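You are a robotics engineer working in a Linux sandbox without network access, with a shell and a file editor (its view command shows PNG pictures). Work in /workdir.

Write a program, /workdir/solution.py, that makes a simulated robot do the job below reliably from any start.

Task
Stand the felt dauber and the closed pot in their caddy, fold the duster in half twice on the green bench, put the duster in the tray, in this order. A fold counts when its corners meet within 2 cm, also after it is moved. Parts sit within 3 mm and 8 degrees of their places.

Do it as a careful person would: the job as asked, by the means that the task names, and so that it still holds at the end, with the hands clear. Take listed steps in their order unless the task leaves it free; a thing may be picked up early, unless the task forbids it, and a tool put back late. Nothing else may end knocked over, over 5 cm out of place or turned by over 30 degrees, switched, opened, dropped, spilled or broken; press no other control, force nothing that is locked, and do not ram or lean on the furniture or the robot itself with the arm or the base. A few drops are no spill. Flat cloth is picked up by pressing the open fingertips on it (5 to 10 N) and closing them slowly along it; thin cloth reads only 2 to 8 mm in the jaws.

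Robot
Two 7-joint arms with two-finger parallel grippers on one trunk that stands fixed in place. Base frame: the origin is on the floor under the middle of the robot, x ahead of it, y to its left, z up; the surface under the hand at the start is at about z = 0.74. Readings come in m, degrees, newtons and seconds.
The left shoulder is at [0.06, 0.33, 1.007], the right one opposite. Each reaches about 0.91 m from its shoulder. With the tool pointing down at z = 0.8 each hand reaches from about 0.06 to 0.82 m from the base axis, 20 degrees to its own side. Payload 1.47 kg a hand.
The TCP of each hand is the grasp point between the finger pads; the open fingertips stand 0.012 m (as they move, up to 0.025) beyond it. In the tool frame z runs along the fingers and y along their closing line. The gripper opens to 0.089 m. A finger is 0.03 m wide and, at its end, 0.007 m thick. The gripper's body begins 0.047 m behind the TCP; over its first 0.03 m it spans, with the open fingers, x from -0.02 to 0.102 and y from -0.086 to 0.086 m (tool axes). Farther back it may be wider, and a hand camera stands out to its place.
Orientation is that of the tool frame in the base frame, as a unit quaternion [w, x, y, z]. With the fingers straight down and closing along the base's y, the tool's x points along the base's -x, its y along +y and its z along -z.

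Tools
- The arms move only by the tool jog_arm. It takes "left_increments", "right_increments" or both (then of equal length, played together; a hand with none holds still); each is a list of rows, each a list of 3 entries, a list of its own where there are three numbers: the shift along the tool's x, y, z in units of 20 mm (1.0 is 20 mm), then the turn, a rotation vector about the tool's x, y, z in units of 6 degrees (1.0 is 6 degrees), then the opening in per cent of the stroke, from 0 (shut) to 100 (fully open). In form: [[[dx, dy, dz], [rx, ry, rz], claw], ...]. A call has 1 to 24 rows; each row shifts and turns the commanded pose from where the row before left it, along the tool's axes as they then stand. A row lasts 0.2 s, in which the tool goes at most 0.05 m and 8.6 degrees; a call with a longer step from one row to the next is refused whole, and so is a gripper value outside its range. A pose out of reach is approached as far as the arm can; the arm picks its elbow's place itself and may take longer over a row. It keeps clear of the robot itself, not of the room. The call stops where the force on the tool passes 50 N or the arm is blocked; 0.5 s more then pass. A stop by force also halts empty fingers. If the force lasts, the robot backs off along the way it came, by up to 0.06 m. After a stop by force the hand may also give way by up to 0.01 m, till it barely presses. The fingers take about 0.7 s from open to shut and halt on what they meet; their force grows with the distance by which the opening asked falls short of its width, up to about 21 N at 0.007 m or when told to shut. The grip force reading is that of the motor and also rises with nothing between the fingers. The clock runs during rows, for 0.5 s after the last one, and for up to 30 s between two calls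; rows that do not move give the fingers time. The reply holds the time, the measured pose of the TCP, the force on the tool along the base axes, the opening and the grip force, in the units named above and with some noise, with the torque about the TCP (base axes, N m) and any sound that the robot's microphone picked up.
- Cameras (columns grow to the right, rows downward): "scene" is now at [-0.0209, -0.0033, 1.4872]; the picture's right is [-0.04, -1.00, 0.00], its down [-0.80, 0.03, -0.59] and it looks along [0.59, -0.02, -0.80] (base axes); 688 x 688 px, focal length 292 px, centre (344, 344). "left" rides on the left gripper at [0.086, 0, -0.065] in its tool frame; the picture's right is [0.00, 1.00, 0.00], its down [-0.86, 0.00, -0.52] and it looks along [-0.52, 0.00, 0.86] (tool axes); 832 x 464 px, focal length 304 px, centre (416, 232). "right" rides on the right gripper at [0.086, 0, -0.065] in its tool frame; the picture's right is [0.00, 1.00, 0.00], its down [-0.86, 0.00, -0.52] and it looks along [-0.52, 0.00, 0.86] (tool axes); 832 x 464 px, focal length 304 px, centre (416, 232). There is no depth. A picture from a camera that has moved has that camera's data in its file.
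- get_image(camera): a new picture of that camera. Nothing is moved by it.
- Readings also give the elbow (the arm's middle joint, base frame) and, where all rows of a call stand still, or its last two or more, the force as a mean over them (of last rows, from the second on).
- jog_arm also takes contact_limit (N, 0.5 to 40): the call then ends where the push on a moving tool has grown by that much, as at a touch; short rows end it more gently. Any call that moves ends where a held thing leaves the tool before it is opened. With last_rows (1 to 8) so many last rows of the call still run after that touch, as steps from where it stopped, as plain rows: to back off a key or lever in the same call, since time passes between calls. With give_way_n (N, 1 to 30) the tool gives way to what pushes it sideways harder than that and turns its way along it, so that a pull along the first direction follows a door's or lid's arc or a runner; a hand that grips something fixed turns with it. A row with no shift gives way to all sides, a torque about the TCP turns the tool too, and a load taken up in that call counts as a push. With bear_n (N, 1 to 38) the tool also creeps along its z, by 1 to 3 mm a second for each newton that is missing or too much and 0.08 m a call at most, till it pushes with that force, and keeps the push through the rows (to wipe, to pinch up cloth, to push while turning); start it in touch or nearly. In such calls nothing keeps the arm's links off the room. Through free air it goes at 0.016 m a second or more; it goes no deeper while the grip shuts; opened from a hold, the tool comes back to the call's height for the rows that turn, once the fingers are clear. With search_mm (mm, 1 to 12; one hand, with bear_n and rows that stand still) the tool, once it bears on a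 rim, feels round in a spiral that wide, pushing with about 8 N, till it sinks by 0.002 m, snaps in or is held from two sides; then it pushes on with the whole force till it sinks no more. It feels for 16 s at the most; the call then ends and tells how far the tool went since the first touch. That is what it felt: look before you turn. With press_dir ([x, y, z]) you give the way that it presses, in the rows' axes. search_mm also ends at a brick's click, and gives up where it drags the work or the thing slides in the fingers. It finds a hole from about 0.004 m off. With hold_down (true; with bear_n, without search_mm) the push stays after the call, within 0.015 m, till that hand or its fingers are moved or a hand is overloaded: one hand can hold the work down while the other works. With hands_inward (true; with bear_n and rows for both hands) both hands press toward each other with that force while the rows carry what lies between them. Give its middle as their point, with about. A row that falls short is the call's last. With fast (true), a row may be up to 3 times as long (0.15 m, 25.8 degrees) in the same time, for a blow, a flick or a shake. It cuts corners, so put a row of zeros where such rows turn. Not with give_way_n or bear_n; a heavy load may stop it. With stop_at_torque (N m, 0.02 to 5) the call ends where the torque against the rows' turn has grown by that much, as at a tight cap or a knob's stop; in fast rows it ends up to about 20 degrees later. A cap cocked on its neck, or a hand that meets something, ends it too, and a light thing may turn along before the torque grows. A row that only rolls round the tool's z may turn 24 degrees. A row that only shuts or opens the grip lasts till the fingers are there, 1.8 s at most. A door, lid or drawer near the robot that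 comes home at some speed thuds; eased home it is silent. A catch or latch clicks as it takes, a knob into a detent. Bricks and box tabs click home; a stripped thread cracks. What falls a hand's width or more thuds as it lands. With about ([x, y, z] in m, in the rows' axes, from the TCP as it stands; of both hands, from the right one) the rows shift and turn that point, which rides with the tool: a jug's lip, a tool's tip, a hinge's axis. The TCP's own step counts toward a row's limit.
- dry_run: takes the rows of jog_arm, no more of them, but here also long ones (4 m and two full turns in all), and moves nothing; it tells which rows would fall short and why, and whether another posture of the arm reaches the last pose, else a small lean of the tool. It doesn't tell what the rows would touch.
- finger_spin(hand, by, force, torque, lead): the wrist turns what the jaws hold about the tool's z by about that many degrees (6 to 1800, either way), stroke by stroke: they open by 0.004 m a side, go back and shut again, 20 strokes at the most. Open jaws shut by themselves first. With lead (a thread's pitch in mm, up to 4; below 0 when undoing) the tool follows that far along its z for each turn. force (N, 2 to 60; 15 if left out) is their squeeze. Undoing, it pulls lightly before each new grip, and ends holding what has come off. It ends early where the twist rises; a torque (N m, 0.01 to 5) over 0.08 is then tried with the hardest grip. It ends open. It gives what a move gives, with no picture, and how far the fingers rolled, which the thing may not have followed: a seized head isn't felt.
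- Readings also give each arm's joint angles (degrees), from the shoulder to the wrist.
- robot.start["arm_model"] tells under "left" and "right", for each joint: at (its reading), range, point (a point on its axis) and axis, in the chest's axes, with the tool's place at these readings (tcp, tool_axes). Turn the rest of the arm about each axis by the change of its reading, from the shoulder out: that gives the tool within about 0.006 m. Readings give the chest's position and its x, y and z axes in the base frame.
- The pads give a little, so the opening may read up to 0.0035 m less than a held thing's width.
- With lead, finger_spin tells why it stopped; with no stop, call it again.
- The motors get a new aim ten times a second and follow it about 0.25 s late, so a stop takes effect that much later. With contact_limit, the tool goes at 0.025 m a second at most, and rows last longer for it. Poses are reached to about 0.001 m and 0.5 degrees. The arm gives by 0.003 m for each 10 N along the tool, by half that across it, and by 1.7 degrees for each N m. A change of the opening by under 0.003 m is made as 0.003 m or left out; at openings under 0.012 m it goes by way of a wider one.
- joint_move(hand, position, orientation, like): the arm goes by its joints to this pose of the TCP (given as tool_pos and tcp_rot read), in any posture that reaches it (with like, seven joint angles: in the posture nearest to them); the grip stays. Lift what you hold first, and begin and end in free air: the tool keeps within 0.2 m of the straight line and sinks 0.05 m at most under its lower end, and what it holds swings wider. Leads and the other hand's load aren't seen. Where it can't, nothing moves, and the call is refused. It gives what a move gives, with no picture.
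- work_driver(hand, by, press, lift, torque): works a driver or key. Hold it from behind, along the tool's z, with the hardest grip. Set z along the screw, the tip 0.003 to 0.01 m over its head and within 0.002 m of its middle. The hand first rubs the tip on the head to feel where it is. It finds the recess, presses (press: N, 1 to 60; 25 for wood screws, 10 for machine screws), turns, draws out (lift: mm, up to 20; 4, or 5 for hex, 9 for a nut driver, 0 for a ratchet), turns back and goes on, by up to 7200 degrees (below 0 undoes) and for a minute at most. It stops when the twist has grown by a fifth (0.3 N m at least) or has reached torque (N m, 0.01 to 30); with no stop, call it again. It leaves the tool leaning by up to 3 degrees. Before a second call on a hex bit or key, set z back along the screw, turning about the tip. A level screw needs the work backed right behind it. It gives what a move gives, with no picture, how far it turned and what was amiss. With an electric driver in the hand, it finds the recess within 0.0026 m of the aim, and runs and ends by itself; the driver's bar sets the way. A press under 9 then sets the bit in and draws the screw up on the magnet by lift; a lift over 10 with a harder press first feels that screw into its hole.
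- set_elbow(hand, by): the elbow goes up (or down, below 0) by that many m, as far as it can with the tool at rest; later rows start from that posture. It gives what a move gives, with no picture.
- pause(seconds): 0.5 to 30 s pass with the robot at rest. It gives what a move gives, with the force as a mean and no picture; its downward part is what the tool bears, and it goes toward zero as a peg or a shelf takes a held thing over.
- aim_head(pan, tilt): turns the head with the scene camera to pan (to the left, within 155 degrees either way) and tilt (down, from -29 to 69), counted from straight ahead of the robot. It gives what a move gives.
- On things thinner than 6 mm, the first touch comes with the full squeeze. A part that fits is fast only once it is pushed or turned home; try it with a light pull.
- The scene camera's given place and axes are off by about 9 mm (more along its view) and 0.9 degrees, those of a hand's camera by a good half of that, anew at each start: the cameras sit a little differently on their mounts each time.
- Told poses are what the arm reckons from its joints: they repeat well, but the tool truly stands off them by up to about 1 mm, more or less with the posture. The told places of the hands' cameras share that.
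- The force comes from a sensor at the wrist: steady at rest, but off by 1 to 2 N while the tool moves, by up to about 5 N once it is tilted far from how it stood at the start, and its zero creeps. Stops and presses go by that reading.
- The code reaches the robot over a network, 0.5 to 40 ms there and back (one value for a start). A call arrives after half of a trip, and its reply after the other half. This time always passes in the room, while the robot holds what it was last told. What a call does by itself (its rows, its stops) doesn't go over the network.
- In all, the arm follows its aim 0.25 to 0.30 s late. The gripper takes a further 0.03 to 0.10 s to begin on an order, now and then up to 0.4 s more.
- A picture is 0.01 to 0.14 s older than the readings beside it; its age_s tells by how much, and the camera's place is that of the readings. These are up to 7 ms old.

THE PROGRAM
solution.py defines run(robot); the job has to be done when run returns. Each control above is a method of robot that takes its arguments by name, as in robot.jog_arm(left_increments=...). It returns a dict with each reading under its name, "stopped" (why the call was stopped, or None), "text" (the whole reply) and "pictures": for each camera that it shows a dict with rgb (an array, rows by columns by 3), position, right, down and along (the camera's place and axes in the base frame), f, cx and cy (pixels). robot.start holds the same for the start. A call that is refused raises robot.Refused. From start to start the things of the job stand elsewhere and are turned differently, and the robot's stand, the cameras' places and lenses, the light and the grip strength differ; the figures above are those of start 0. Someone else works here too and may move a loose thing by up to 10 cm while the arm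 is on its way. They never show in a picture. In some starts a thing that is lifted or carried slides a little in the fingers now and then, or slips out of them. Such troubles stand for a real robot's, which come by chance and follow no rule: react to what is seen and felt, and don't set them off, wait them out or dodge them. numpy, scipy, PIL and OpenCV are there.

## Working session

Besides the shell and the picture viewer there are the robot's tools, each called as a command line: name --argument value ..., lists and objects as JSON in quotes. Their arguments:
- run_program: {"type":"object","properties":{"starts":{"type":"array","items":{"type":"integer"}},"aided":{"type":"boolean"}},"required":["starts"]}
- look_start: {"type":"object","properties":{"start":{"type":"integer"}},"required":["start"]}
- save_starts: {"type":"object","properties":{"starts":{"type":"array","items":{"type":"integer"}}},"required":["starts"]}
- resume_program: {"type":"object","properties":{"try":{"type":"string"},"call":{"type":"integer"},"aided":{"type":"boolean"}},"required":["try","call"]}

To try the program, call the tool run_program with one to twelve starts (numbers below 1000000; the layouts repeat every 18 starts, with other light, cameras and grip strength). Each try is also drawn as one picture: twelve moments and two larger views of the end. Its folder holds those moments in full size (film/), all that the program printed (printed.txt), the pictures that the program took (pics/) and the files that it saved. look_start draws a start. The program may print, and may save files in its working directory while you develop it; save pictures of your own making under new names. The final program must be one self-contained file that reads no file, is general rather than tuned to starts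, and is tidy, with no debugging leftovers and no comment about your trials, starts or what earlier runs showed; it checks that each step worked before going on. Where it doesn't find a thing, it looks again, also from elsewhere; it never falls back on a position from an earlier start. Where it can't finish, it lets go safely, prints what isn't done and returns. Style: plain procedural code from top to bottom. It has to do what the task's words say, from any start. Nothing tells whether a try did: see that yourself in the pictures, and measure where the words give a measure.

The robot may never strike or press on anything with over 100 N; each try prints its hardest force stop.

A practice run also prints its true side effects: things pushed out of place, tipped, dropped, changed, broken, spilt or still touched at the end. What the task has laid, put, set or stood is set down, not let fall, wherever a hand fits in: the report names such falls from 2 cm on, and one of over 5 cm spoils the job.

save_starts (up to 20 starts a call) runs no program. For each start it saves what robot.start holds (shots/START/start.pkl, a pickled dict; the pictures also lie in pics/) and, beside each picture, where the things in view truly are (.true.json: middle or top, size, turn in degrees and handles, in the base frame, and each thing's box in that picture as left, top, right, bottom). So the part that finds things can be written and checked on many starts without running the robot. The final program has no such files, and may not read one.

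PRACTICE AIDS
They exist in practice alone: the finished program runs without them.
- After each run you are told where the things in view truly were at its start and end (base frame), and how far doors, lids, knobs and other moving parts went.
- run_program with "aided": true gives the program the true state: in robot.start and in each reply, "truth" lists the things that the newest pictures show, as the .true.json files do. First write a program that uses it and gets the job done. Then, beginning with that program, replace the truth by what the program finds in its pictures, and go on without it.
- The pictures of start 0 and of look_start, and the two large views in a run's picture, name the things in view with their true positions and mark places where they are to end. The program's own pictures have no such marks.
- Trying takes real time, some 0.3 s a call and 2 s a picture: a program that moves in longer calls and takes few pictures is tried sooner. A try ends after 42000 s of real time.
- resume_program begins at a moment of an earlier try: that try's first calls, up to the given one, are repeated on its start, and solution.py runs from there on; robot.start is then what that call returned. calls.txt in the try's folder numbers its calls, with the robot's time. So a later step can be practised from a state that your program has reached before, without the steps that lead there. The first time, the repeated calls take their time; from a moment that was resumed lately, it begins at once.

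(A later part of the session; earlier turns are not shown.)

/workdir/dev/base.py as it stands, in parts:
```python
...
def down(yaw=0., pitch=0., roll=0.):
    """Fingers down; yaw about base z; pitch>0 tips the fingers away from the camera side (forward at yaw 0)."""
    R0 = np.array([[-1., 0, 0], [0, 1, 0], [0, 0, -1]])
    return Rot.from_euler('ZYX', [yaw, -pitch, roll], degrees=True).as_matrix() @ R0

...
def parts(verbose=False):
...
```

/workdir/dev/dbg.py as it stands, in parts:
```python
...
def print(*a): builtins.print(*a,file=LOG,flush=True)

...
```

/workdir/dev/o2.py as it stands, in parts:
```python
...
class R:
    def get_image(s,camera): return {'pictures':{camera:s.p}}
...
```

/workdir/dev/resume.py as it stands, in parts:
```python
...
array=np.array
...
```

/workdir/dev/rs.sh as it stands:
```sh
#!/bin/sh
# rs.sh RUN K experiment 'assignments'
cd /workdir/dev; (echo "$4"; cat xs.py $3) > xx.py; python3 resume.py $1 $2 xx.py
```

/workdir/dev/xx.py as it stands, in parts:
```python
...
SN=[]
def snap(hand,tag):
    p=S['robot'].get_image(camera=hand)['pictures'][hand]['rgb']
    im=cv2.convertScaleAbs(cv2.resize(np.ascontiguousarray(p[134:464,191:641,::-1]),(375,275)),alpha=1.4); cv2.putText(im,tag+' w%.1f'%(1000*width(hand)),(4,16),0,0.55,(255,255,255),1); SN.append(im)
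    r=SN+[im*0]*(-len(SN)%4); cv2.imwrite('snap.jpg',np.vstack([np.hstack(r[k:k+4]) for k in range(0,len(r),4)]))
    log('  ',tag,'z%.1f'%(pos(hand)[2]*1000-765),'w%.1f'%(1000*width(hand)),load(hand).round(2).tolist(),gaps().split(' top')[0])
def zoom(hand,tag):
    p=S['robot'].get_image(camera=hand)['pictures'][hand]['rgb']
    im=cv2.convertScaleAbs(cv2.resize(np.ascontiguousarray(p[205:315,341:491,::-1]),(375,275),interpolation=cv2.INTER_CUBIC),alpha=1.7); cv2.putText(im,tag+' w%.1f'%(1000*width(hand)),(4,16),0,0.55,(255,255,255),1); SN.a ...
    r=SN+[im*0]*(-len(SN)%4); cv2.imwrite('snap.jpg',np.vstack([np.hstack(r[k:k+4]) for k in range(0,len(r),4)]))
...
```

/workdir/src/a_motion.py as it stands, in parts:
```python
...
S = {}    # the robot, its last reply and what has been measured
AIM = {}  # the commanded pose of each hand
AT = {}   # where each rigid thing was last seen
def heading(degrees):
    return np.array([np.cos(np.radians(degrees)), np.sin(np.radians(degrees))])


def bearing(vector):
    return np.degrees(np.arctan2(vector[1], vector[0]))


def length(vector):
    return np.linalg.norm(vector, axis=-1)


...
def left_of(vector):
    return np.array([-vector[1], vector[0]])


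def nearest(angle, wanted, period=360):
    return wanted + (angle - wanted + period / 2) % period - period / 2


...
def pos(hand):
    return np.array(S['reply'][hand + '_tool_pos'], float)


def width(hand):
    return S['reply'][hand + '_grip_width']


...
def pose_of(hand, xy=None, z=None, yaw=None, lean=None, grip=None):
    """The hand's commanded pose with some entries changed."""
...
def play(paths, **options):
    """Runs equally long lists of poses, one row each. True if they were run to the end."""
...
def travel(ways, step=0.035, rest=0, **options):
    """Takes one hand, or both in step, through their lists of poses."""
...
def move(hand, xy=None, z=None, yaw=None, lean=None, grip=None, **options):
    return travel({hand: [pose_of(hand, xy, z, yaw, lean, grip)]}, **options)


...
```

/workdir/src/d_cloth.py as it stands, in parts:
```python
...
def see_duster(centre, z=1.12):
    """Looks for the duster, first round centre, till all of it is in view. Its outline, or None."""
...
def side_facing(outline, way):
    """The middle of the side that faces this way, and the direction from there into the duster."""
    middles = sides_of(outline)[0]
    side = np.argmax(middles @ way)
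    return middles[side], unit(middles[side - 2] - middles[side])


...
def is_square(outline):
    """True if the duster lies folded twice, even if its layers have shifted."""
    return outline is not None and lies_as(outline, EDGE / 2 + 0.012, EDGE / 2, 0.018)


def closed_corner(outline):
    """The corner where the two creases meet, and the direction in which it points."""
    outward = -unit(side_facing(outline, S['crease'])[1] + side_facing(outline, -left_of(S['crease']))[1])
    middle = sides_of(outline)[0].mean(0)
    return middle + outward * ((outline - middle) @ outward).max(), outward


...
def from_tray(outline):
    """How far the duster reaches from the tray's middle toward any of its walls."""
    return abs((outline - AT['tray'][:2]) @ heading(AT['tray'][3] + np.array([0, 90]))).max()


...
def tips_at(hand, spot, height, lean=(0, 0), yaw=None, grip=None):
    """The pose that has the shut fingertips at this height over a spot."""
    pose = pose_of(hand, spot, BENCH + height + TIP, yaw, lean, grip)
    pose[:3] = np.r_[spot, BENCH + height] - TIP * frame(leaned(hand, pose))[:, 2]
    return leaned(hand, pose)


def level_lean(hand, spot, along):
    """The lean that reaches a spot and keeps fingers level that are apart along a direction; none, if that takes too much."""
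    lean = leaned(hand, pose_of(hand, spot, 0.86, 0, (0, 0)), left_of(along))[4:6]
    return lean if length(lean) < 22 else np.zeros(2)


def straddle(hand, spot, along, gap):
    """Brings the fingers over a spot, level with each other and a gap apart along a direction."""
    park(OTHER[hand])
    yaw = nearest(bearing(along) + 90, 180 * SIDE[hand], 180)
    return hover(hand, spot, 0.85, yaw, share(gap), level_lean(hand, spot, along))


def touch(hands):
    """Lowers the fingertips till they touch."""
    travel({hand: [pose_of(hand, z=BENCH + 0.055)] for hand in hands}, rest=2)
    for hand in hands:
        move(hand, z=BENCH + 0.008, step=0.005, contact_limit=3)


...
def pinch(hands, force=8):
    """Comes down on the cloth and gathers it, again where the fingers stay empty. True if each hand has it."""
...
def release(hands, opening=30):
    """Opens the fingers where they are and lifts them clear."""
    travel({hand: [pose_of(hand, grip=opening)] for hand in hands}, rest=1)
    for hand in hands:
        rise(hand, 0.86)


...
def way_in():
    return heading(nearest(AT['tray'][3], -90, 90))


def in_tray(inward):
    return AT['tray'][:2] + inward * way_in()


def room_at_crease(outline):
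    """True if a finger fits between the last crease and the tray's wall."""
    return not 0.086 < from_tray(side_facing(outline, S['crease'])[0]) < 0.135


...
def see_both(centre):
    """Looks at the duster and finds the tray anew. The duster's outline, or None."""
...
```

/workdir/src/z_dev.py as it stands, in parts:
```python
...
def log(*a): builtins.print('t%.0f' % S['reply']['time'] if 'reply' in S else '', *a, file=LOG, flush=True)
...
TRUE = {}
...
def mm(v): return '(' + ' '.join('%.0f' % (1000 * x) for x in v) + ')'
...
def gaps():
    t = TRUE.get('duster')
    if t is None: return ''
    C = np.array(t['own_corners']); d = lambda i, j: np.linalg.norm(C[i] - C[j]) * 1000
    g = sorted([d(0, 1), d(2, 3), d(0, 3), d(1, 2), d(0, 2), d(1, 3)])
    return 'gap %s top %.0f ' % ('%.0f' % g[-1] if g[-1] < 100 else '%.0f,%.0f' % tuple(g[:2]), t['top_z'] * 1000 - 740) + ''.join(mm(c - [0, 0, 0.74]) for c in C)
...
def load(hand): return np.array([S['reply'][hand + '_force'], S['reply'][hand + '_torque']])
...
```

```bash
cd /workdir; for i in 1 2 3 4 5 6 7 8 9 10; do echo "bak$i: $(grep -h -A1 -E 'def (lift_in|fold_strip|lay_in_tray)' src_bak$i/d_cloth.py | grep '"""' | cut -c1-170)"; done; ls dev | tr '\n' ' '; cat dev/xs.py; cat dev/resume.py; ls *.md notes* 2>/dev/null
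```

```text
bak1:     """Takes both layers at the strip's right end and carries them over in an arc to its left end."""
    """Takes the folded duster by its last crease and draws it over the rim into the tray."""
bak2:     """Takes both layers at the strip's right end and carries them over in an arc to its left end."""
    """Brings the folded duster into the tray. True if it is seen to lie there, still folded."""
bak3:     """Takes both layers at the strip's right end and carries them over in an arc to its left end."""
    """Brings the folded duster into the tray. True if it is seen to lie there with its corners together."""
bak4:     """Takes both layers at the strip's right end and carries them over in an arc to its left end."""
    """Brings the folded duster into the tray. True if it is seen to lie there with its corners together."""
bak5:     """Takes both layers at the strip's right end and carries them over in an arc to its left end."""
    """Brings the folded duster into the tray. True if it is seen to lie there with its corners together."""
bak6:     """Takes both layers at the strip's right end and carries them over in an arc to its left end."""
    """Brings the folded duster into the tray. True if it is seen to lie there with its corners together."""
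bak7:     """Takes both layers at the strip's right end and carries them over in an arc to its left end."""
    """Brings the folded duster into the tray. True if it is seen to lie there with its corners together."""
bak8:     """Takes both layers at the strip's right end and carries them over in an arc to its left end."""
    """Brings the folded duster into the tray. True if it is seen to lie there with its corners together."""
bak9:     """Lifts the strip along its short middle line, so that the halves hang together, and lays it down as a square."""
    """Takes the folded duster by its last crease, lets it hang, and lays it down from one of the tray's walls toward the other."""
    """Lays the folded duster into the tray, again if it lands badly. True if it is seen to lie there with its corners together."""
bak10:     """Lifts the strip along its short middle line, so that the halves hang together, and lays it down as a square."""
    """Takes the folded duster by its last crease, lets it hang, and lays it down from one of the tray's walls toward the other."""
    """Lays the folded duster into the tray, again if it lands badly. True if it is seen to lie there with its corners together."""
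b1.py b2.py b3.py base.py base_old.py cal1.py cal2.py cal3.py cal4.py cal5.py col1.py common.py cr.py cu.py cv.py dbg.py dd.py dr.py dr2.py dust0.png dust1.png e1.py e10.py e11.py e12.py e13.py e14.py e15.py e16.py e17.py e18.py e19.py e2.py e20.py e21.py e3.py e4.py e5.py e6.py e7.py e8.py e9.py ed.py eh.py em.py em2.py f1.py f2.py f3.py fc.py fz.py geo1.py geo2.py l.sh lay.py lg.sh ls.py mk.sh model.py mont.py motion.py o2.py of.py off.py rep.py resume.py rs.sh scenes0.png scenes1.png sight.py sj.py sm.sh sn.py sq1.py sq2.py sq3.py sq4.py sq5.py t1.py t2.py t3.py t4.py t5.py t6.py t7.py t8.py t9.py tidy.py tl.py tm.py two.sh v.jpg v.png v1.jpg v2.jpg x1.py x10.py x11.py x12.py x13.py x14.py x15.py x16.py x17.py x18.py x19.py x2.py x20.py x21.py x22.py x23.py x24.py x25.py x26.py x26b.py x27.py x28.py x29.py x3.py x30.py x31.py x32.py x33.py x34.py x35.py x36.py x37.py x38.py x39.py x4.py x40.py x41.py x42.py x43.py x44.py x45.py x46.py x47.py x48.py x49.py x5.py x50.py x51.py x52.py x53.py x54.py x55.py x56.py x57.py x58.py x59.py x6.py x7.py x8.py x9.py xb.py xc.py xs.py xw.py xx.py y1.py SN=[]
def snap(hand,tag):
    p=S['robot'].get_image(camera=hand)['pictures'][hand]['rgb']
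    im=cv2.convertScaleAbs(cv2.resize(np.ascontiguousarray(p[134:464,191:641,::-1]),(375,275)),alpha=1.4); cv2.putText(im,tag+' w%.1f'%(1000*width(hand)),(4,16),0,0.55,(255,255,255),1); SN.append(im)
    r=SN+[im*0]*(-len(SN)%4); cv2.imwrite('snap.jpg',np.vstack([np.hstack(r[k:k+4]) for k in range(0,len(r),4)]))
    log('  ',tag,'z%.1f'%(pos(hand)[2]*1000-765),'w%.1f'%(1000*width(hand)),load(hand).round(2).tolist(),gaps().split(' top')[0])
def zoom(hand,tag):
    p=S['robot'].get_image(camera=hand)['pictures'][hand]['rgb']
    im=cv2.convertScaleAbs(cv2.resize(np.ascontiguousarray(p[205:315,341:491,::-1]),(375,275),interpolation=cv2.INTER_CUBIC),alpha=1.7); cv2.putText(im,tag+' w%.1f'%(1000*width(hand)),(4,16),0,0.55,(255,255,255),1); SN.append(im)
    r=SN+[im*0]*(-len(SN)%4); cv2.imwrite('snap.jpg',np.vstack([np.hstack(r[k:k+4]) for k in range(0,len(r),4)]))
# resume.py RUN K EXPERIMENT : builds a solution.py that goes on from the K-th look at the duster
from o2 import *
import pickle,re,os,base64
run_,k,exp=sys.argv[1],int(sys.argv[2]),sys.argv[3]
d='/workdir/runs/'+run_; D=pickle.load(open(d+'/data.pkl','rb'))[k]
if 'S' in D: st=D['S']; aim=D['AIM']
else:
    calib(d); s0,_=load0(int(run_.split('start')[1])%18); AT.update(D['AT']); S['corner']=D['corner']; mark_out()
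    st={k:v for k,v in S.items() if k!='robot'}; st.update(model=s0['arm_model'],chest=np.array(s0['chest position']),trailing=np.zeros(2))
    aim={'left':np.r_[S['patch']+[0,0.09],1.12,270,0,0,100],'right':np.array([0.42,-0.56,1.06,-150,0,0,100])}
st['in vain']=[]
def plain(v): return {k:plain(x) for k,x in v.items()} if isinstance(v,dict) else ('np',v.tolist()) if isinstance(v,np.ndarray) else v
code='''
array=np.array
def _un(v): return {k:_un(x) for k,x in v.items()} if isinstance(v,dict) else np.array(v[1]) if isinstance(v,tuple) and v[0]=='np' else v
def _run(robot):
    S.update(_un(%r)); AT.update(_un(%r)); AIM.update(_un(%r)); S['robot']=robot; S['reply']=robot.pause(seconds=0.5)
    experiment()
'''%(plain(st),plain(D['AT']),plain(aim))
open('/workdir/solution.py','w').write(''.join(open(f).read() for f in sorted(glob.glob('/workdir/src/[a-ez]_*.py')))+code+open('/workdir/dev/'+exp).read())
compile(open('/workdir/solution.py').read(),'s','exec')
print([l[:60] for l in open(d+'/calls.txt') if 'get_image' in l and abs(float(re.findall(r'[\d.]+',l)[1])-D['time'])<1.5])
```

```bash
cd /workdir; tail -22 runs/152_start207/log.txt | cut -c1-200; ls runs/152_start207/film runs/152_start207/pics | tail -22 | tr '\n' ' '; python3 - <<'EOF'
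import cv2,glob,numpy as np
f=sorted(glob.glob('/workdir/runs/152_start207/pics/*.png'))
import pickle
D=pickle.load(open('/workdir/runs/152_start207/data.pkl','rb')); C=pickle.load(open('/workdir/runs/152_start207/close.pkl','rb'))
ims=[D[-2]['rgb'],D[-1]['rgb'],C[0]['rgb'],C[1]['rgb']]
ims=[cv2.convertScaleAbs(cv2.resize(i[20:350,180:650,::-1],None,fx=1.3,fy=1.3),alpha=1.3) for i in ims]
cv2.imwrite('/workdir/dev/v.jpg',np.vstack([np.hstack(ims[:2]),np.hstack(ims[2:])]))
EOF
```

```text
t400 T A0.53 160x319 s4 gap 3,10 top 13 (584 12 1)(576 329 1)(579 328 1)(584 16 10)
t428  pinch True [7.1, 7.5]
t430 LAYERS l7.1,r7.5 = 6.8 3.1
t445 FOLD_STRIP  
t457 T A0.28 160x167 s3 gap 15 top 17 (572 212 1)(571 215 1)(572 210 3)(576 201 1)
t462 STAG 5 (-5 1) gap 15
t487  pinch True [5.4]
t488 LAYERS r5.4 = 3.7
t504 LIFT_IN  
t510 T A0.27 161x164 s6 gap 50 top 27 (785 -85 6)(806 -82 7)(807 -85 10)(773 -120 6)
t510  find tray (725 -147) 79 sc0.94 err(-1 2) 
t515 STAG 6 (1 -6) gap 50
t515 LAY_IN_TRAY True 
t520  find caddy (549 -148) 270 sc0.76 err(-1 2) 
t520  find dauber (550 -192) 0 sc0.75 err(-1 1) 
t520 seated right dauber True (550 -156 899) w88.7 F [0.0, 0.0, 0.0] (551 -193) foot 744.0 tilt 0
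t520 STOW dauber True
t521  find caddy (549 -148) 271 sc0.78 err(-1 2) 
t521  find lid (550 -120) 0 sc0.68 err(-1 1) 
t521 seated right lid True (549 -156 900) w88.7 F [0.0, 0.0, 0.0] (551 -121) foot 774.0 tilt 0
t521 STOW lid True
t521 DO_JOB  
171_left.json 171_left.png 197_left.json 197_left.png 217_left.json 217_left.png 237_left.json 237_left.png 261_left.json 261_left.png 286_left.json 286_left.png 290_left.json 290_left.png 312_right.json 312_right.png 316_right.json 316_right.png 320_right.json 320_right.png 322_right.json 322_right.png 
```

View /workdir/dev/v.jpg

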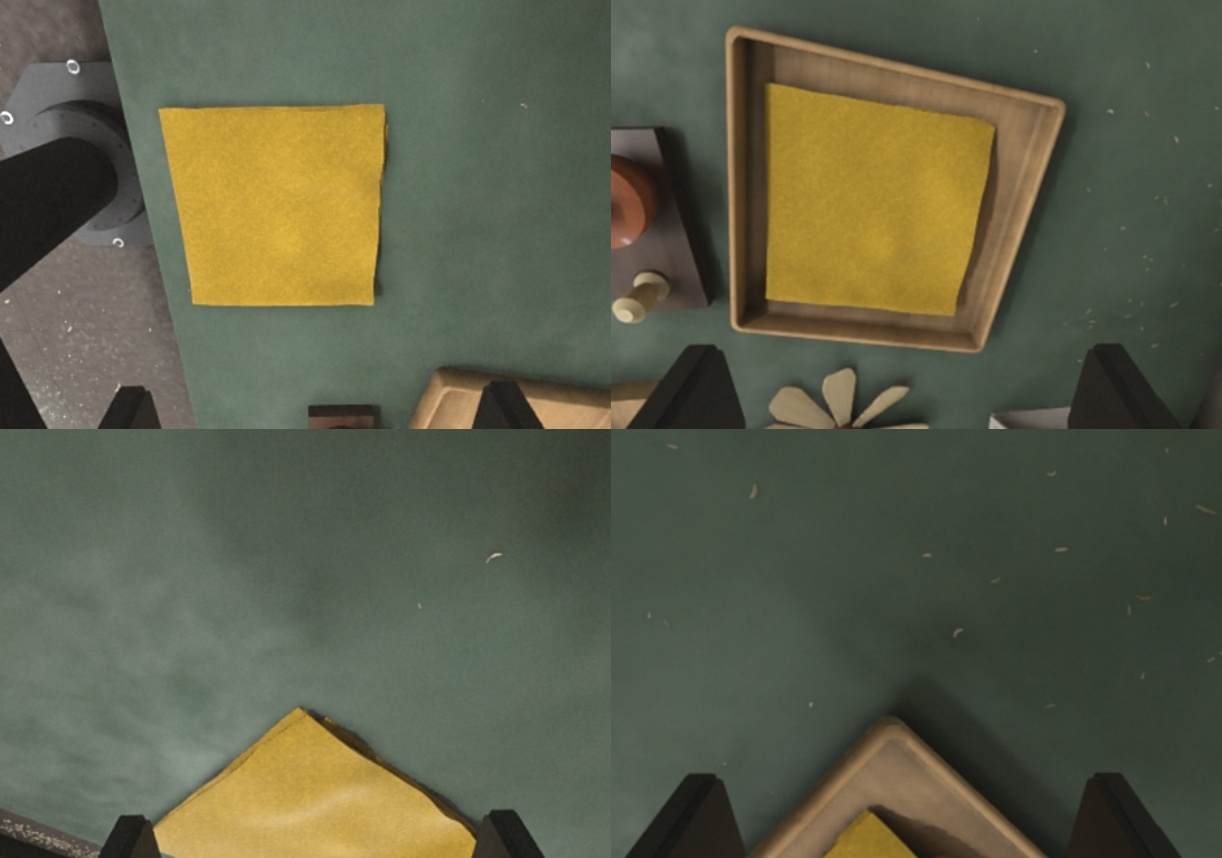

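```bash
cd /workdir/dev; cat > ln.py <<'EOF'
import sys,pickle,glob,numpy as np
exec(''.join(open(f).read() for f in sorted(glob.glob('/workdir/src/[a-e]_*.py'))))
for d in sorted(glob.glob('/workdir/runs/152_*')+glob.glob('/workdir/runs/137_*')):
    D=pickle.load(open(d+'/data.pkl','rb'))
    L=open(d+'/log.txt').read().split('\n')
    ts=[float(l.split()[0][1:]) for l in L if 'LIFT_IN' in l]
    for t in ts[:1]:
        k=max(i for i,x in enumerate(D) if x['time']<t)
        x=D[k]; S.update(x['S']); AT.update(x['AT']); AIM.update(x['AIM'])
        if k+1>=len(D): continue
        g=lambda x: round(1000*max(np.linalg.norm(np.array(a)-b) for a in x['truth']['own_corners'] for b in x['truth']['own_corners']))
        edge,inw=side_facing(x['outline'],S['crease']); spot=edge+0.016*inw
        C=np.array(D[k+1]['truth']['own_corners'])[:,:2]-AT['tray'][:2]
        print(d[-12:],'K',k,'pinch lean %.0f'%length(level_lean('right',spot,inw)),'path',[int(length(tips_at('right',in_tray(s),h,yaw=-180)[4:6])) for s,h in ((-.15,.23),(-.15,.165),(-.1,.155),(0,.09),(.064,.012))],'gap',g(x),g(D[k+1]),'trayturn %.0f'%bearing(way_in()),' '.join('(%d %d)'%(1000*c@left_of(way_in()),1000*c@way_in()) for c in C))
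EOF
python3 ln.py
```

```text
137_start155 K 6 pinch lean 0 path [0, 0, 0, 0, 0] gap 24 225 trayturn -68 (-126 -158) (-21 -160) (79 -66) (80 -70)
137_start156 K 15 pinch lean 0 path [0, 0, 0, 0, 0] gap 27 17 trayturn -93 (76 -78) (75 -76) (79 -68) (69 -77)
137_start157 K 9 pinch lean 0 path [0, 0, 0, 0, 0] gap 11 134 trayturn -109 (-18 -135) (40 -159) (85 -51) (36 -96)
137_start162 K 5 pinch lean 0 path [14, 10, 3, 0, 0] gap 19 10 trayturn -115 (73 -80) (67 -81) (69 -75) (74 -74)
137_start164 K 7 pinch lean 0 path [0, 0, 0, 0, 0] gap 18 5 trayturn -81 (73 -74) (72 -76) (76 -74) (74 -71)
137_start168 K 23 pinch lean 0 path [12, 7, 3, 0, 0] gap 24 26 trayturn -94 (81 -70) (72 -81) (77 -73) (56 -64)
137_start171 K 7 pinch lean 0 path [21, 18, 12, 0, 0] gap 21 116 trayturn -102 (23 -55) (88 -58) (88 -50) (-2 12)
152_start187 K 13 pinch lean 0 path [0, 0, 0, 0, 0] gap 89 197 trayturn -93 (-101 -156) (74 -69) (73 -72) (-31 -159)
152_start200 K 7 pinch lean 0 path [0, 0, 0, 0, 0] gap 25 36 trayturn -81 (79 -61) (63 -69) (87 -43) (75 -61)
152_start201 K 5 pinch lean 0 path [0, 0, 0, 0, 0] gap 16 5 trayturn -80 (73 -79) (71 -78) (72 -76) (71 -74)
152_start202 K 6 pinch lean 0 path [0, 0, 0, 0, 0] gap 16 18 trayturn -75 (78 -80) (73 -75) (77 -69) (74 -81)
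152_start203 K 8 pinch lean 0 path [0, 0, 0, 0, 0] gap 18 207 trayturn -70 (-98 -166) (-68 -163) (66 -55) (84 -69)
152_start205 K 5 pinch lean 0 path [0, 0, 0, 0, 0] gap 13 12 trayturn -93 (75 -73) (66 -75) (68 -71) (71 -65)
152_start206 K 8 pinch lean 0 path [4, 0, 0, 0, 0] gap 29 39 trayturn -83 (74 -74) (58 -81) (80 -49) (72 -75)
152_start207 K 8 pinch lean 0 path [21, 18, 10, 0, 0] gap 15 50 trayturn -101 (46 -73) (66 -80) (68 -77) (41 -36)
152_start208 K 7 pinch lean 0 path [0, 0, 0, 0, 0] gap 10 195 trayturn -88 (-105 -127) (41 -157) (76 -74) (81 -74)
152_start209 K 6 pinch lean 0 path [0, 0, 0, 0, 0] gap 17 11 trayturn -68 (75 -75) (71 -79) (71 -76) (74 -75)
```

```bash
cd /workdir/dev; cat > x60.py <<'EOF'
P=dict(d=0.02,gap=0.04,F=4,way=-45,n=2); P.update(V)
def cs(): return np.array(TRUE['duster']['own_corners'])*1000
def hg(): B=cs(); return ''.join('(%d %d %d)'%tuple(b-1000*pos('right')) for b in B)+' w %.1f'%(1000*width('right'))
def scene(tag):
    p=S['robot'].get_image(camera='scene')['pictures']['scene']; q=(pos('right')-[0,0,0.1]-p['position'])@np.array([p['right'],p['down'],p['along']]).T
    u,v=(q[:2]/q[2]*p['f']+[p['cx'],p['cy']]).astype(int)
    im=cv2.resize(np.ascontiguousarray(p['rgb'][v-66:v+66,u-90:u+90,::-1]),(375,275),interpolation=cv2.INTER_CUBIC); cv2.putText(im,tag,(4,16),0,0.55,(255,255,255),1); SN.append(im)
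    r=SN+[im*0]*(-len(SN)%4); cv2.imwrite('snap.jpg',np.vstack([np.hstack(r[k:k+4]) for k in range(0,len(r),4)]))
def lift_in(outline):
    corner,outward=closed_corner(outline); spot=corner-P['d']*outward
    if not (straddle('right',spot,outward,P['gap']) and pinch(['right'],P['F'])): return release(['right'])
    zoom('right','pinch')
    way=heading(nearest(AT['tray'][3]+45,P['way'],90)); at=lambda s: AT['tray'][:2]+s*way
    yaw=AIM['right'][3]+nearest(bearing(way)-bearing(outward),0)
    up=[tips_at('right',spot-s*outward,h) for s,h in ((0.04,0.07),(0.12,0.18),(0.14,0.27))]
    over,*down=[tips_at('right',at(s),h,yaw=yaw) for s,h in ((-0.19,0.27),(-0.19,0.22),(-0.14,0.21),(-0.065,0.18),(0,0.125),(0.05,0.065),(0.082,0.022),(0.09,0.012))]
    travel({'right':up+[over]},0.02,rest=3); log(' hang',hg()); scene('hang')
    travel({'right':down[:4]},0.015); log(' mid',hg()); scene('mid')
    travel({'right':down[4:]},0.015)
    S['crease']=heading(bearing(way)+45)
    release(['right'],20); snap('right','end')
def experiment():
    o=see_duster(S['patch']+[-0.06,-0.04],0.97)
    for _ in range(P['n']):
        lift_in(o); o=see_both(AT['tray'][:2]); log(' g9',gaps().split(' top')[0],'from %.0f'%(1000*from_tray(o)),mm((o.mean(0)-AT['tray'][:2])))
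        if not is_square(o): break
EOF
sh rs.sh 152_start208 7 x60.py "V=dict(n=1)"; cat lg.sh
```

```text
['224 406.4 s get_image\n']
R=$(ls -d /workdir/runs/* | tail -1); grep -E "STAG|^t[0-9]* [A-Z_]{4,}| g[0-9]|more|Error|STOP|SHORT|REFUSED|NOSWING| pinch" $R/log.txt | cut -c6-170
python3 - $R <<'PY'
import sys,cv2,os,numpy as np
R=sys.argv[1]; ims=[cv2.imread(R+'/'+n) for n in ('snap.jpg','dbg.jpg') if os.path.exists(R+'/'+n)]
W=1500; cv2.imwrite('/workdir/dev/v.jpg',np.vstack([cv2.resize(i,(W,i.shape[0]*W//i.shape[1])) for i in ims]))
PY
```

resume_program --try "152_start208" --call 224 --aided true

```text
start 208: the program ran to its end; ended at 448 s after 26 calls; force stops 0; side effects: none; picture: runs/153_start208/film.png
truly, at the start (base frame, m): caddy middle [0.469, -0.256, 0.748], turned -92.0 degrees; turned pot middle [0.392, -0.113, 0.759], turned -137.0 degrees; turned lid middle [0.342, -0.277, 0.756], turned -88.0 degrees; felt dauber middle [0.331, -0.351, 0.767], turned -37.0 degrees; duster middle [0.56, 0.101, 0.76], its own corners [[0.599, 0.137, 0.745], [0.66, 0.079, 0.76], [0.456, 0.049, 0.741], [0.549, 0.181, 0.743]], 28% lying open; green bench top [0.64, -0.37, 0.74], turned 180.0 degrees; tray top [0.647, -0.24, 0.745], turned -88.0 degrees; maple pillar middle [0.412, -0.423, 0.822], turned -90.0 degrees; maple pillar middle [0.412, -0.471, 0.822], turned -90.0 degrees; red candle middle [0.358, -0.423, 0.78], turned -90.0 degrees; maple pillar middle [0.412, -0.519, 0.822], turned -90.0 degrees; red candle middle [0.358, -0.471, 0.78], turned -90.0 degrees; red candle middle [0.358, -0.519, 0.78], turned -90.0 degrees; maple pillar middle [0.412, -0.567, 0.822], turned -90.0 degrees; pillar rack middle [0.385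, -0.495, 0.752], turned -90.0 degrees; red tape gun middle [0.504, 0.4, 0.769], turned 0.0 degrees
truly, at the end (base frame, m): caddy middle [0.469, -0.257, 0.748], turned -92.0 degrees; turned pot middle [0.47, -0.228, 0.763], turned -136.0 degrees; turned lid middle [0.471, -0.228, 0.79], turned -87.0 degrees; felt dauber middle [0.469, -0.299, 0.771], turned -37.0 degrees; duster middle [0.663, -0.261, 0.755], its own corners [[0.622, -0.206, 0.747], [0.622, -0.221, 0.767], [0.593, -0.185, 0.746], [0.628, -0.193, 0.746]], 23% lying open; green bench top [0.64, -0.37, 0.74], turned 180.0 degrees; tray top [0.647, -0.24, 0.745], turned -88.0 degrees; tray middle [0.647, -0.24, 0.755], turned -88.0 degrees; postal carton back bottom flap middle [0.391, 0.6, 0.751], turned to 0.0 degrees (shut 90.0, open 0.0); postal carton right bottom flap middle [0.395, 0.57, 0.744], turned to -0.0 degrees (shut 90.0, open 0.0); postal carton back wall middle [0.48, 0.6, 0.751], turned to 178.0 degrees (shut 90.0, open 0.0); postal carton right wall middle [0.48, 0.57, 0.744], turned to 2.0 degrees (shut 90.0, open 0.0); postal carton back top flap middle [0.569, 0.6, 0.751], turned to 0.0 degrees (shut 90.0, open 0.0); red tape gun middle [0.504, 0.4, 0.769], turned 0.0 degrees; maple pillar middle [0.412, -0.423, 0.822], turned -90.0 degrees; vane wheel middle [0.578, -0.48, 0.763], turned -90.0 degrees
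truly, parts that move: postal carton right bottom flap turns from 90 (shut) to 0 (open) degrees: -0 at the start, -0 to -0 on the way, -0 at the end; postal carton right wall turns from 90 (shut) to 0 (open) degrees: 2 at the start, 2 to 2 on the way, 2 at the end; postal carton back bottom flap turns from 90 (shut) to 0 (open) degrees: 0 at the start, 0 to 0 on the way, 0 at the end; postal carton back wall turns from 90 (shut) to 0 (open) degrees: 178 at the start, 178 to 178 on the way, 178 at the end; postal carton back top flap turns from 90 (shut) to 0 (open) degrees: 0 at the start, 0 to 0 on the way, 0 at the end
```

```bash
cd /workdir/dev; sh lg.sh; grep -E " hang| mid" $(ls -d /workdir/runs/* | tail -1)/log.txt
```

```text
 pinch True [2.5]
 g9 gap 51 from 111 (13 -25)
t434  hang (33 -14 -205)(25 -6 -202)(-10 19 -192)(48 -10 -204) w 2.5
t439  mid (-28 49 -140)(-39 44 -124)(-101 49 -140)(-21 53 -140) w 2.5
```

View /workdir/dev/v.jpg

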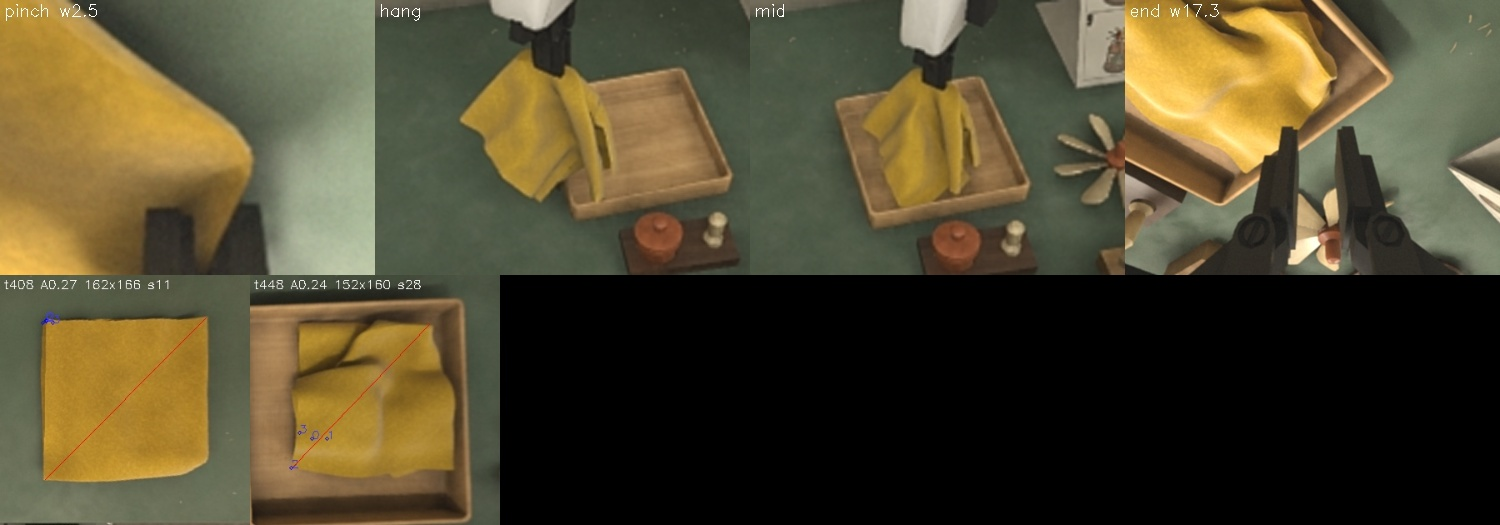

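```bash
cd /workdir/dev; cat > x61.py <<'EOF'
P=dict(l=0.034,gap=0.04,F=4,pin=1,n=3,tilt=0); P.update(V)
def cs(): return np.array(TRUE['duster']['own_corners'])*1000
def hg(): B=cs(); return ''.join('(%d %d %d)'%tuple(b-1000*pos('right')) for b in B)+' w %.1f'%(1000*width('right'))
def lift_in(outline):
    h='right'
    edge, inward = side_facing(outline, S['crease'])
    spot = edge + (P['l']-P['gap']/2) * inward
    if not straddle(h, spot, inward, P['gap']): return
    touch([h]); zoom(h,'down'); start=AIM[h].copy()
    play({h:[pose_of(h,start[:2]+P['pin']*(1-part)*P['gap']/2*inward,grip=start[6]*part) for part in np.r_[1,1,1,np.linspace(1,0,8),0,0]]},bear_n=P['F'])
    w=width(h); zoom(h,'pinch'); spot=spot+P['pin']*P['gap']/2*inward
    travel({h: [pose_of(h, z=AIM[h][2] + 0.004)]}, rest=3); w2=width(h)
    yaw = AIM['right'][3] + nearest(bearing(way_in()) - bearing(-inward), 0)
    up = [tips_at('right', spot + s * inward, height) for s, height in ((0.03, 0.05), (0.09, 0.13), (0.1, 0.23))]
    over, *down = [tips_at('right', in_tray(s), height, yaw=yaw)
                   for s, height in ((-0.15, 0.23), (-0.15, 0.165), (-0.1, 0.155), (-0.045, 0.13), (0, 0.09), (0.035, 0.05), (0.058, 0.02), (0.064, 0.012))]
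    travel({'right': up + [over]}, 0.02, rest=3); log(' g1 w %.1f %.1f'%(1000*w,1000*w2),hg()); snap(h,'hang'); travel({'right': down}, 0.015)
    S['crease'] = way_in()
    release(['right'], 20)
def experiment():
    o=see_duster(S['patch']+[-0.06,-0.04],0.97)
    for _ in range(P['n']):
        lift_in(o); o=see_both(AT['tray'][:2]); log(' g9',gaps().split(' top')[0],'from %.0f'%(1000*from_tray(o)),mm([(o.mean(0)-AT['tray'][:2])@way_in()]))
        if not is_square(o) or not room_at_crease(o): break
EOF
sh rs.sh 152_start208 7 x61.py "V=dict(n=3)"
```

```text
['224 406.4 s get_image\n']
```

resume_program --try "152_start208" --call 224 --aided true

```text
start 208: the program ran to its end; ended at 450 s after 28 calls; force stops 0; side effects: none; picture: runs/154_start208/film.png
truly, at the start (base frame, m): caddy middle [0.469, -0.256, 0.748], turned -92.0 degrees; turned pot middle [0.392, -0.113, 0.759], turned -137.0 degrees; turned lid middle [0.342, -0.277, 0.756], turned -88.0 degrees; felt dauber middle [0.331, -0.351, 0.767], turned -37.0 degrees; duster middle [0.56, 0.101, 0.76], its own corners [[0.599, 0.137, 0.745], [0.66, 0.079, 0.76], [0.456, 0.049, 0.741], [0.549, 0.181, 0.743]], 28% lying open; green bench top [0.64, -0.37, 0.74], turned 180.0 degrees; tray top [0.647, -0.24, 0.745], turned -88.0 degrees; maple pillar middle [0.412, -0.423, 0.822], turned -90.0 degrees; maple pillar middle [0.412, -0.471, 0.822], turned -90.0 degrees; red candle middle [0.358, -0.423, 0.78], turned -90.0 degrees; maple pillar middle [0.412, -0.519, 0.822], turned -90.0 degrees; red candle middle [0.358, -0.471, 0.78], turned -90.0 degrees; red candle middle [0.358, -0.519, 0.78], turned -90.0 degrees; maple pillar middle [0.412, -0.567, 0.822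], turned -90.0 degrees; pillar rack middle [0.385, -0.495, 0.752], turned -90.0 degrees; red tape gun middle [0.504, 0.4, 0.769], turned 0.0 degrees
truly, at the end (base frame, m): caddy middle [0.469, -0.257, 0.748], turned -92.0 degrees; turned pot middle [0.47, -0.228, 0.763], turned -136.0 degrees; turned lid middle [0.471, -0.228, 0.79], turned -87.0 degrees; felt dauber middle [0.469, -0.299, 0.771], turned -37.0 degrees; duster middle [0.627, -0.206, 0.76], its own corners [[0.568, -0.08, 0.741], [0.536, -0.104, 0.741], [0.74, -0.183, 0.749], [0.722, -0.185, 0.746]], 33% lying open; green bench top [0.64, -0.37, 0.74], turned 180.0 degrees; tray top [0.647, -0.24, 0.745], turned -88.0 degrees; postal carton back bottom flap middle [0.391, 0.6, 0.751], turned to 0.0 degrees (shut 90.0, open 0.0); postal carton right bottom flap middle [0.395, 0.57, 0.744], turned to -0.0 degrees (shut 90.0, open 0.0); postal carton back wall middle [0.48, 0.6, 0.751], turned to 178.0 degrees (shut 90.0, open 0.0); postal carton right wall middle [0.48, 0.57, 0.744], turned to 2.0 degrees (shut 90.0, open 0.0); postal carton back top flap middle [0.569, 0.6, 0.751], turned to 0.0 degrees (shut 90.0, open 0.0); red tape gun middle [0.504, 0.4, 0.769], turned 0.0 degrees; tray middle [0.647, -0.24, 0.755], turned -88.0 degrees
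truly, parts that move: postal carton back bottom flap turns from 90 (shut) to 0 (open) degrees: 0 at the start, 0 to 0 on the way, 0 at the end; postal carton right bottom flap turns from 90 (shut) to 0 (open) degrees: -0 at the start, -0 to -0 on the way, -0 at the end; postal carton back wall turns from 90 (shut) to 0 (open) degrees: 178 at the start, 178 to 178 on the way, 178 at the end; postal carton right wall turns from 90 (shut) to 0 (open) degrees: 2 at the start, 2 to 2 on the way, 2 at the end; postal carton back top flap turns from 90 (shut) to 0 (open) degrees: 0 at the start, 0 to 0 on the way, 0 at the end
```

```bash
cd /workdir/dev; sh lg.sh
```

```text
 g1 w 2.1 2.1 (-62 26 -251)(-54 44 -251)(75 36 -157)(67 -10 -171) w 2.1
 g9 gap 18,40 from 161 (-33)
```

View /workdir/dev/v.jpg

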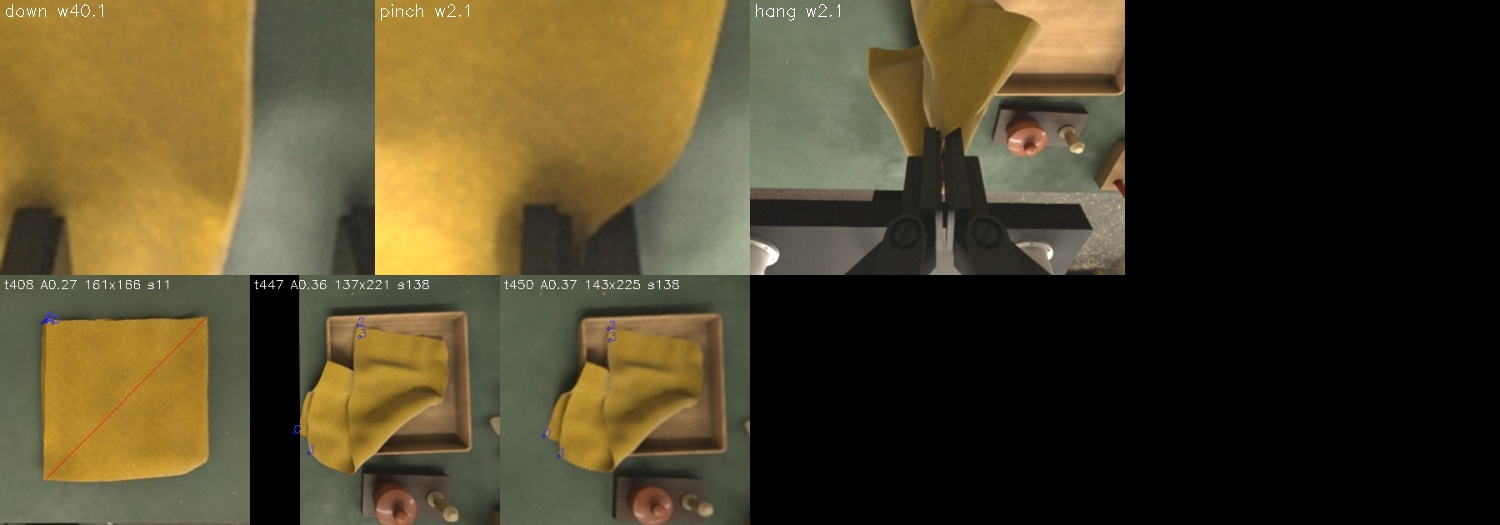

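```bash
cd /workdir/dev; python3 - <<'EOF'
s=open('x61.py').read()
s=s.replace("    touch([h]); zoom(h,'down')","    move(h,lean=AIM[h][4:6]-P['tilt']*inward); touch([h]); play({h:[AIM[h]]*4},bear_n=P['F']); log(' g0',load(h).round(3).tolist(),mm(pos(h))); zoom(h,'down')")
s=s.replace("""    play({h:[pose_of(h,start[:2]+P['pin']*(1-part)*P['gap']/2*inward,grip=start[6]*part) for part in np.r_[1,1,1,np.linspace(1,0,8),0,0]]},bear_n=P['F'])
""","""    for parts in ((1,1,1,0.86,0.72,0.58,0.45),(0.45,0.3,0.15,0,0,0)):
        play({h:[pose_of(h,start[:2]+P['pin']*(1-part)*P['gap']/2*inward,grip=start[6]*part) for part in parts]},bear_n=P['F'])
        if parts[0]==1: zoom(h,'half')
""")
open('x61.py','w').write(s)
EOF
sh rs.sh 152_start208 7 x61.py "V=dict(n=3,F=9,tilt=2)"
```

```text
['224 406.4 s get_image\n']
```

resume_program --try "152_start208" --call 224 --aided true

```text
start 208: the program ran to its end; ended at 454 s after 32 calls; force stops 0; side effects: none; picture: runs/155_start208/film.png
truly, at the start (base frame, m): caddy middle [0.469, -0.256, 0.748], turned -92.0 degrees; turned pot middle [0.392, -0.113, 0.759], turned -137.0 degrees; turned lid middle [0.342, -0.277, 0.756], turned -88.0 degrees; felt dauber middle [0.331, -0.351, 0.767], turned -37.0 degrees; duster middle [0.56, 0.101, 0.76], its own corners [[0.599, 0.137, 0.745], [0.66, 0.079, 0.76], [0.456, 0.049, 0.741], [0.549, 0.181, 0.743]], 28% lying open; green bench top [0.64, -0.37, 0.74], turned 180.0 degrees; tray top [0.647, -0.24, 0.745], turned -88.0 degrees; maple pillar middle [0.412, -0.423, 0.822], turned -90.0 degrees; maple pillar middle [0.412, -0.471, 0.822], turned -90.0 degrees; red candle middle [0.358, -0.423, 0.78], turned -90.0 degrees; maple pillar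 middle [0.412, -0.519, 0.822], turned -90.0 degrees; red candle middle [0.358, -0.471, 0.78], turned -90.0 degrees; red candle middle [0.358, -0.519, 0.78], turned -90.0 degrees; maple pillar middle [0.412, -0.567, 0.822], turned -90.0 degrees; pillar rack middle [0.385, -0.495, 0.752], turned -90.0 degrees; red tape gun middle [0.504, 0.4, 0.769], turned 0.0 degrees
truly, at the end (base frame, m): caddy middle [0.469, -0.257, 0.748], turned -92.0 degrees; turned pot middle [0.47, -0.228, 0.763], turned -136.0 degrees; turned lid middle [0.471, -0.228, 0.79], turned -87.0 degrees; felt dauber middle [0.469, -0.299, 0.771], turned -37.0 degrees; duster middle [0.628, -0.204, 0.758], its own corners [[0.541, -0.083, 0.741], [0.543, -0.093, 0.773], [0.745, -0.195, 0.746], [0.699, -0.16, 0.746]], 34% lying open; green bench top [0.64, -0.37, 0.74], turned 180.0 degrees; tray top [0.647, -0.24, 0.745], turned -88.0 degrees; postal carton back bottom flap middle [0.391, 0.6, 0.751], turned to 0.0 degrees (shut 90.0, open 0.0); postal carton right bottom flap middle [0.395, 0.57, 0.744], turned to -0.0 degrees (shut 90.0, open 0.0); postal carton back wall middle [0.48, 0.6, 0.751], turned to 178.0 degrees (shut 90.0, open 0.0); postal carton right wall middle [0.48, 0.57, 0.744], turned to 2.0 degrees (shut 90.0, open 0.0); postal carton back top flap middle [0.569, 0.6, 0.751], turned to 0.0 degrees (shut 90.0, open 0.0); red tape gun middle [0.504, 0.4, 0.769], turned 0.0 degrees; tray middle [0.647, -0.24, 0.755], turned -88.0 degrees
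truly, parts that move: postal carton back bottom flap turns from 90 (shut) to 0 (open) degrees: 0 at the start, 0 to 0 on the way, 0 at the end; postal carton right bottom flap turns from 90 (shut) to 0 (open) degrees: -0 at the start, -0 to -0 on the way, -0 at the end; postal carton back wall turns from 90 (shut) to 0 (open) degrees: 178 at the start, 178 to 178 on the way, 178 at the end; postal carton right wall turns from 90 (shut) to 0 (open) degrees: 2 at the start, 2 to 2 on the way, 2 at the end; postal carton back top flap turns from 90 (shut) to 0 (open) degrees: 0 at the start, 0 to 0 on the way, 0 at the end
```

```bash
cd /workdir/dev; sh lg.sh
```

```text
 g0 [[-0.9, 1.8, 7.4], [0.14, -0.06, 0.02]] (417 -44 765)
 g1 w 2.1 2.1 (-66 38 -248)(-72 45 -248)(68 33 -139)(47 -38 -174) w 2.1
 g9 gap 34,58 from 157 (-33)
```

View /workdir/dev/v.jpg

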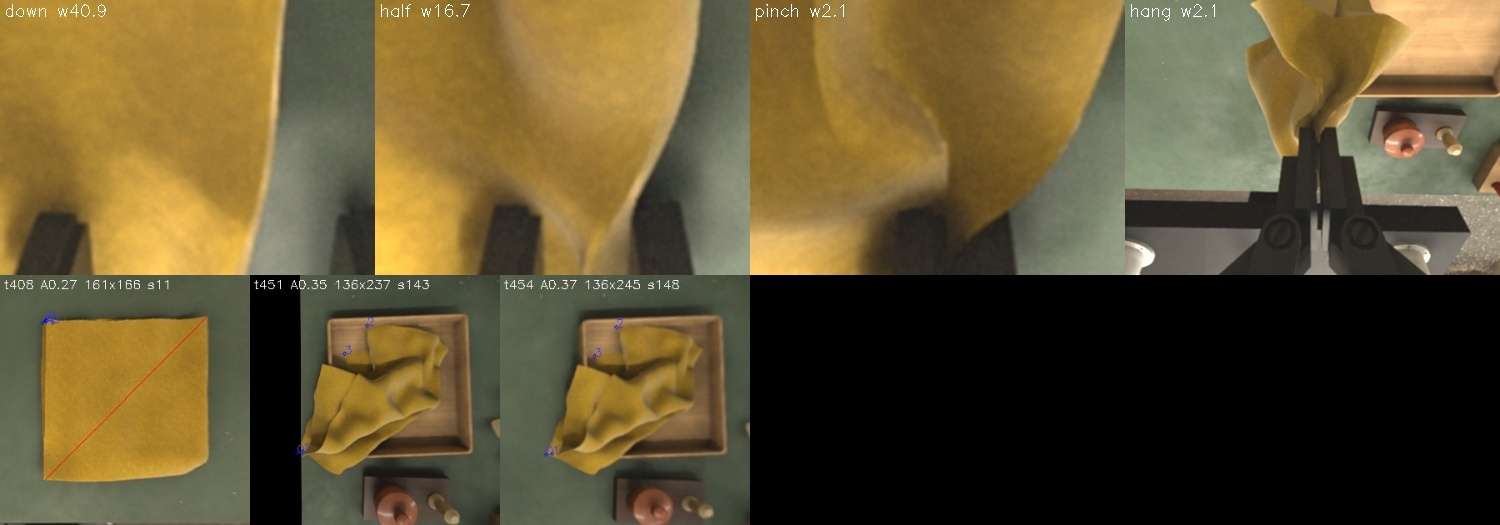

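```bash
cd /workdir/dev; cat > x62.py <<'EOF'
P=dict(l=0.034,gap=0.036,F=4,n=3,up=0.028,back=0.018,op=20,low=0.003); P.update(V)
def cs(): return np.array(TRUE['duster']['own_corners'])*1000
def hg(): B=cs(); return ''.join('(%d %d %d)'%tuple(b-1000*pos('right')) for b in B)+' w %.1f'%(1000*width('right'))
def lift_in(outline):
    h='right'
    edge, inward = side_facing(outline, S['crease'])
    spot = edge + (P['l']-P['gap']/2) * inward
    if not (straddle(h, spot, inward, P['gap']) and pinch([h],P['F'])): return
    w=[width(h)]; zoom(h,'pinch'); z0=AIM[h][2]; xy=AIM[h][:2]+P['back']*inward
    travel({h:[pose_of(h,(AIM[h][:2]*3+xy)/4,z0+P['up']*0.6),pose_of(h,xy,z0+P['up'])]},0.012,rest=1); w.append(width(h)); zoom(h,'up')
    travel({h:[pose_of(h,grip=P['op'])]*2+[pose_of(h,z=z0+P['low'],grip=P['op'])]},0.012,rest=1); zoom(h,'down')
    move(h,grip=0); w.append(width(h)); zoom(h,'shut')
    yaw = AIM['right'][3] + nearest(bearing(way_in()) - bearing(-inward), 0)
    up = [tips_at('right', spot + s * inward, height) for s, height in ((0.03, 0.05), (0.09, 0.13), (0.1, 0.23))]
    over, *down = [tips_at('right', in_tray(s), height, yaw=yaw)
                   for s, height in ((-0.15, 0.23), (-0.15, 0.155), (-0.1, 0.145), (-0.045, 0.12), (0, 0.08), (0.03, 0.04), (0.048, 0.02), (0.054, 0.012))]
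    travel({'right': up + [over]}, 0.02, rest=3); log(' g1 w',np.round(1000*np.array(w),1),hg()); travel({'right': down}, 0.015)
    S['crease'] = way_in()
    travel({h:[tips_at(h,in_tray(s),z,grip=g) for s,z,g in ((0.054,0.012,16),(0.054,0.012,20),(0.056,0.02,22),(0.076,0.03,22),(0.08,0.1,35))]},0.02)
def experiment():
    o=see_duster(S['patch']+[-0.06,-0.04],0.97)
    for _ in range(P['n']):
        lift_in(o); o=see_both(AT['tray'][:2]); log(' g9',gaps().split(' top')[0],'from %.0f'%(1000*from_tray(o)),mm([(o.mean(0)-AT['tray'][:2])@way_in()]))
        if not is_square(o) or not room_at_crease(o): break
EOF
sh rs.sh 152_start208 7 x62.py "V=dict(n=2)"
```

```text
['224 406.4 s get_image\n']
```

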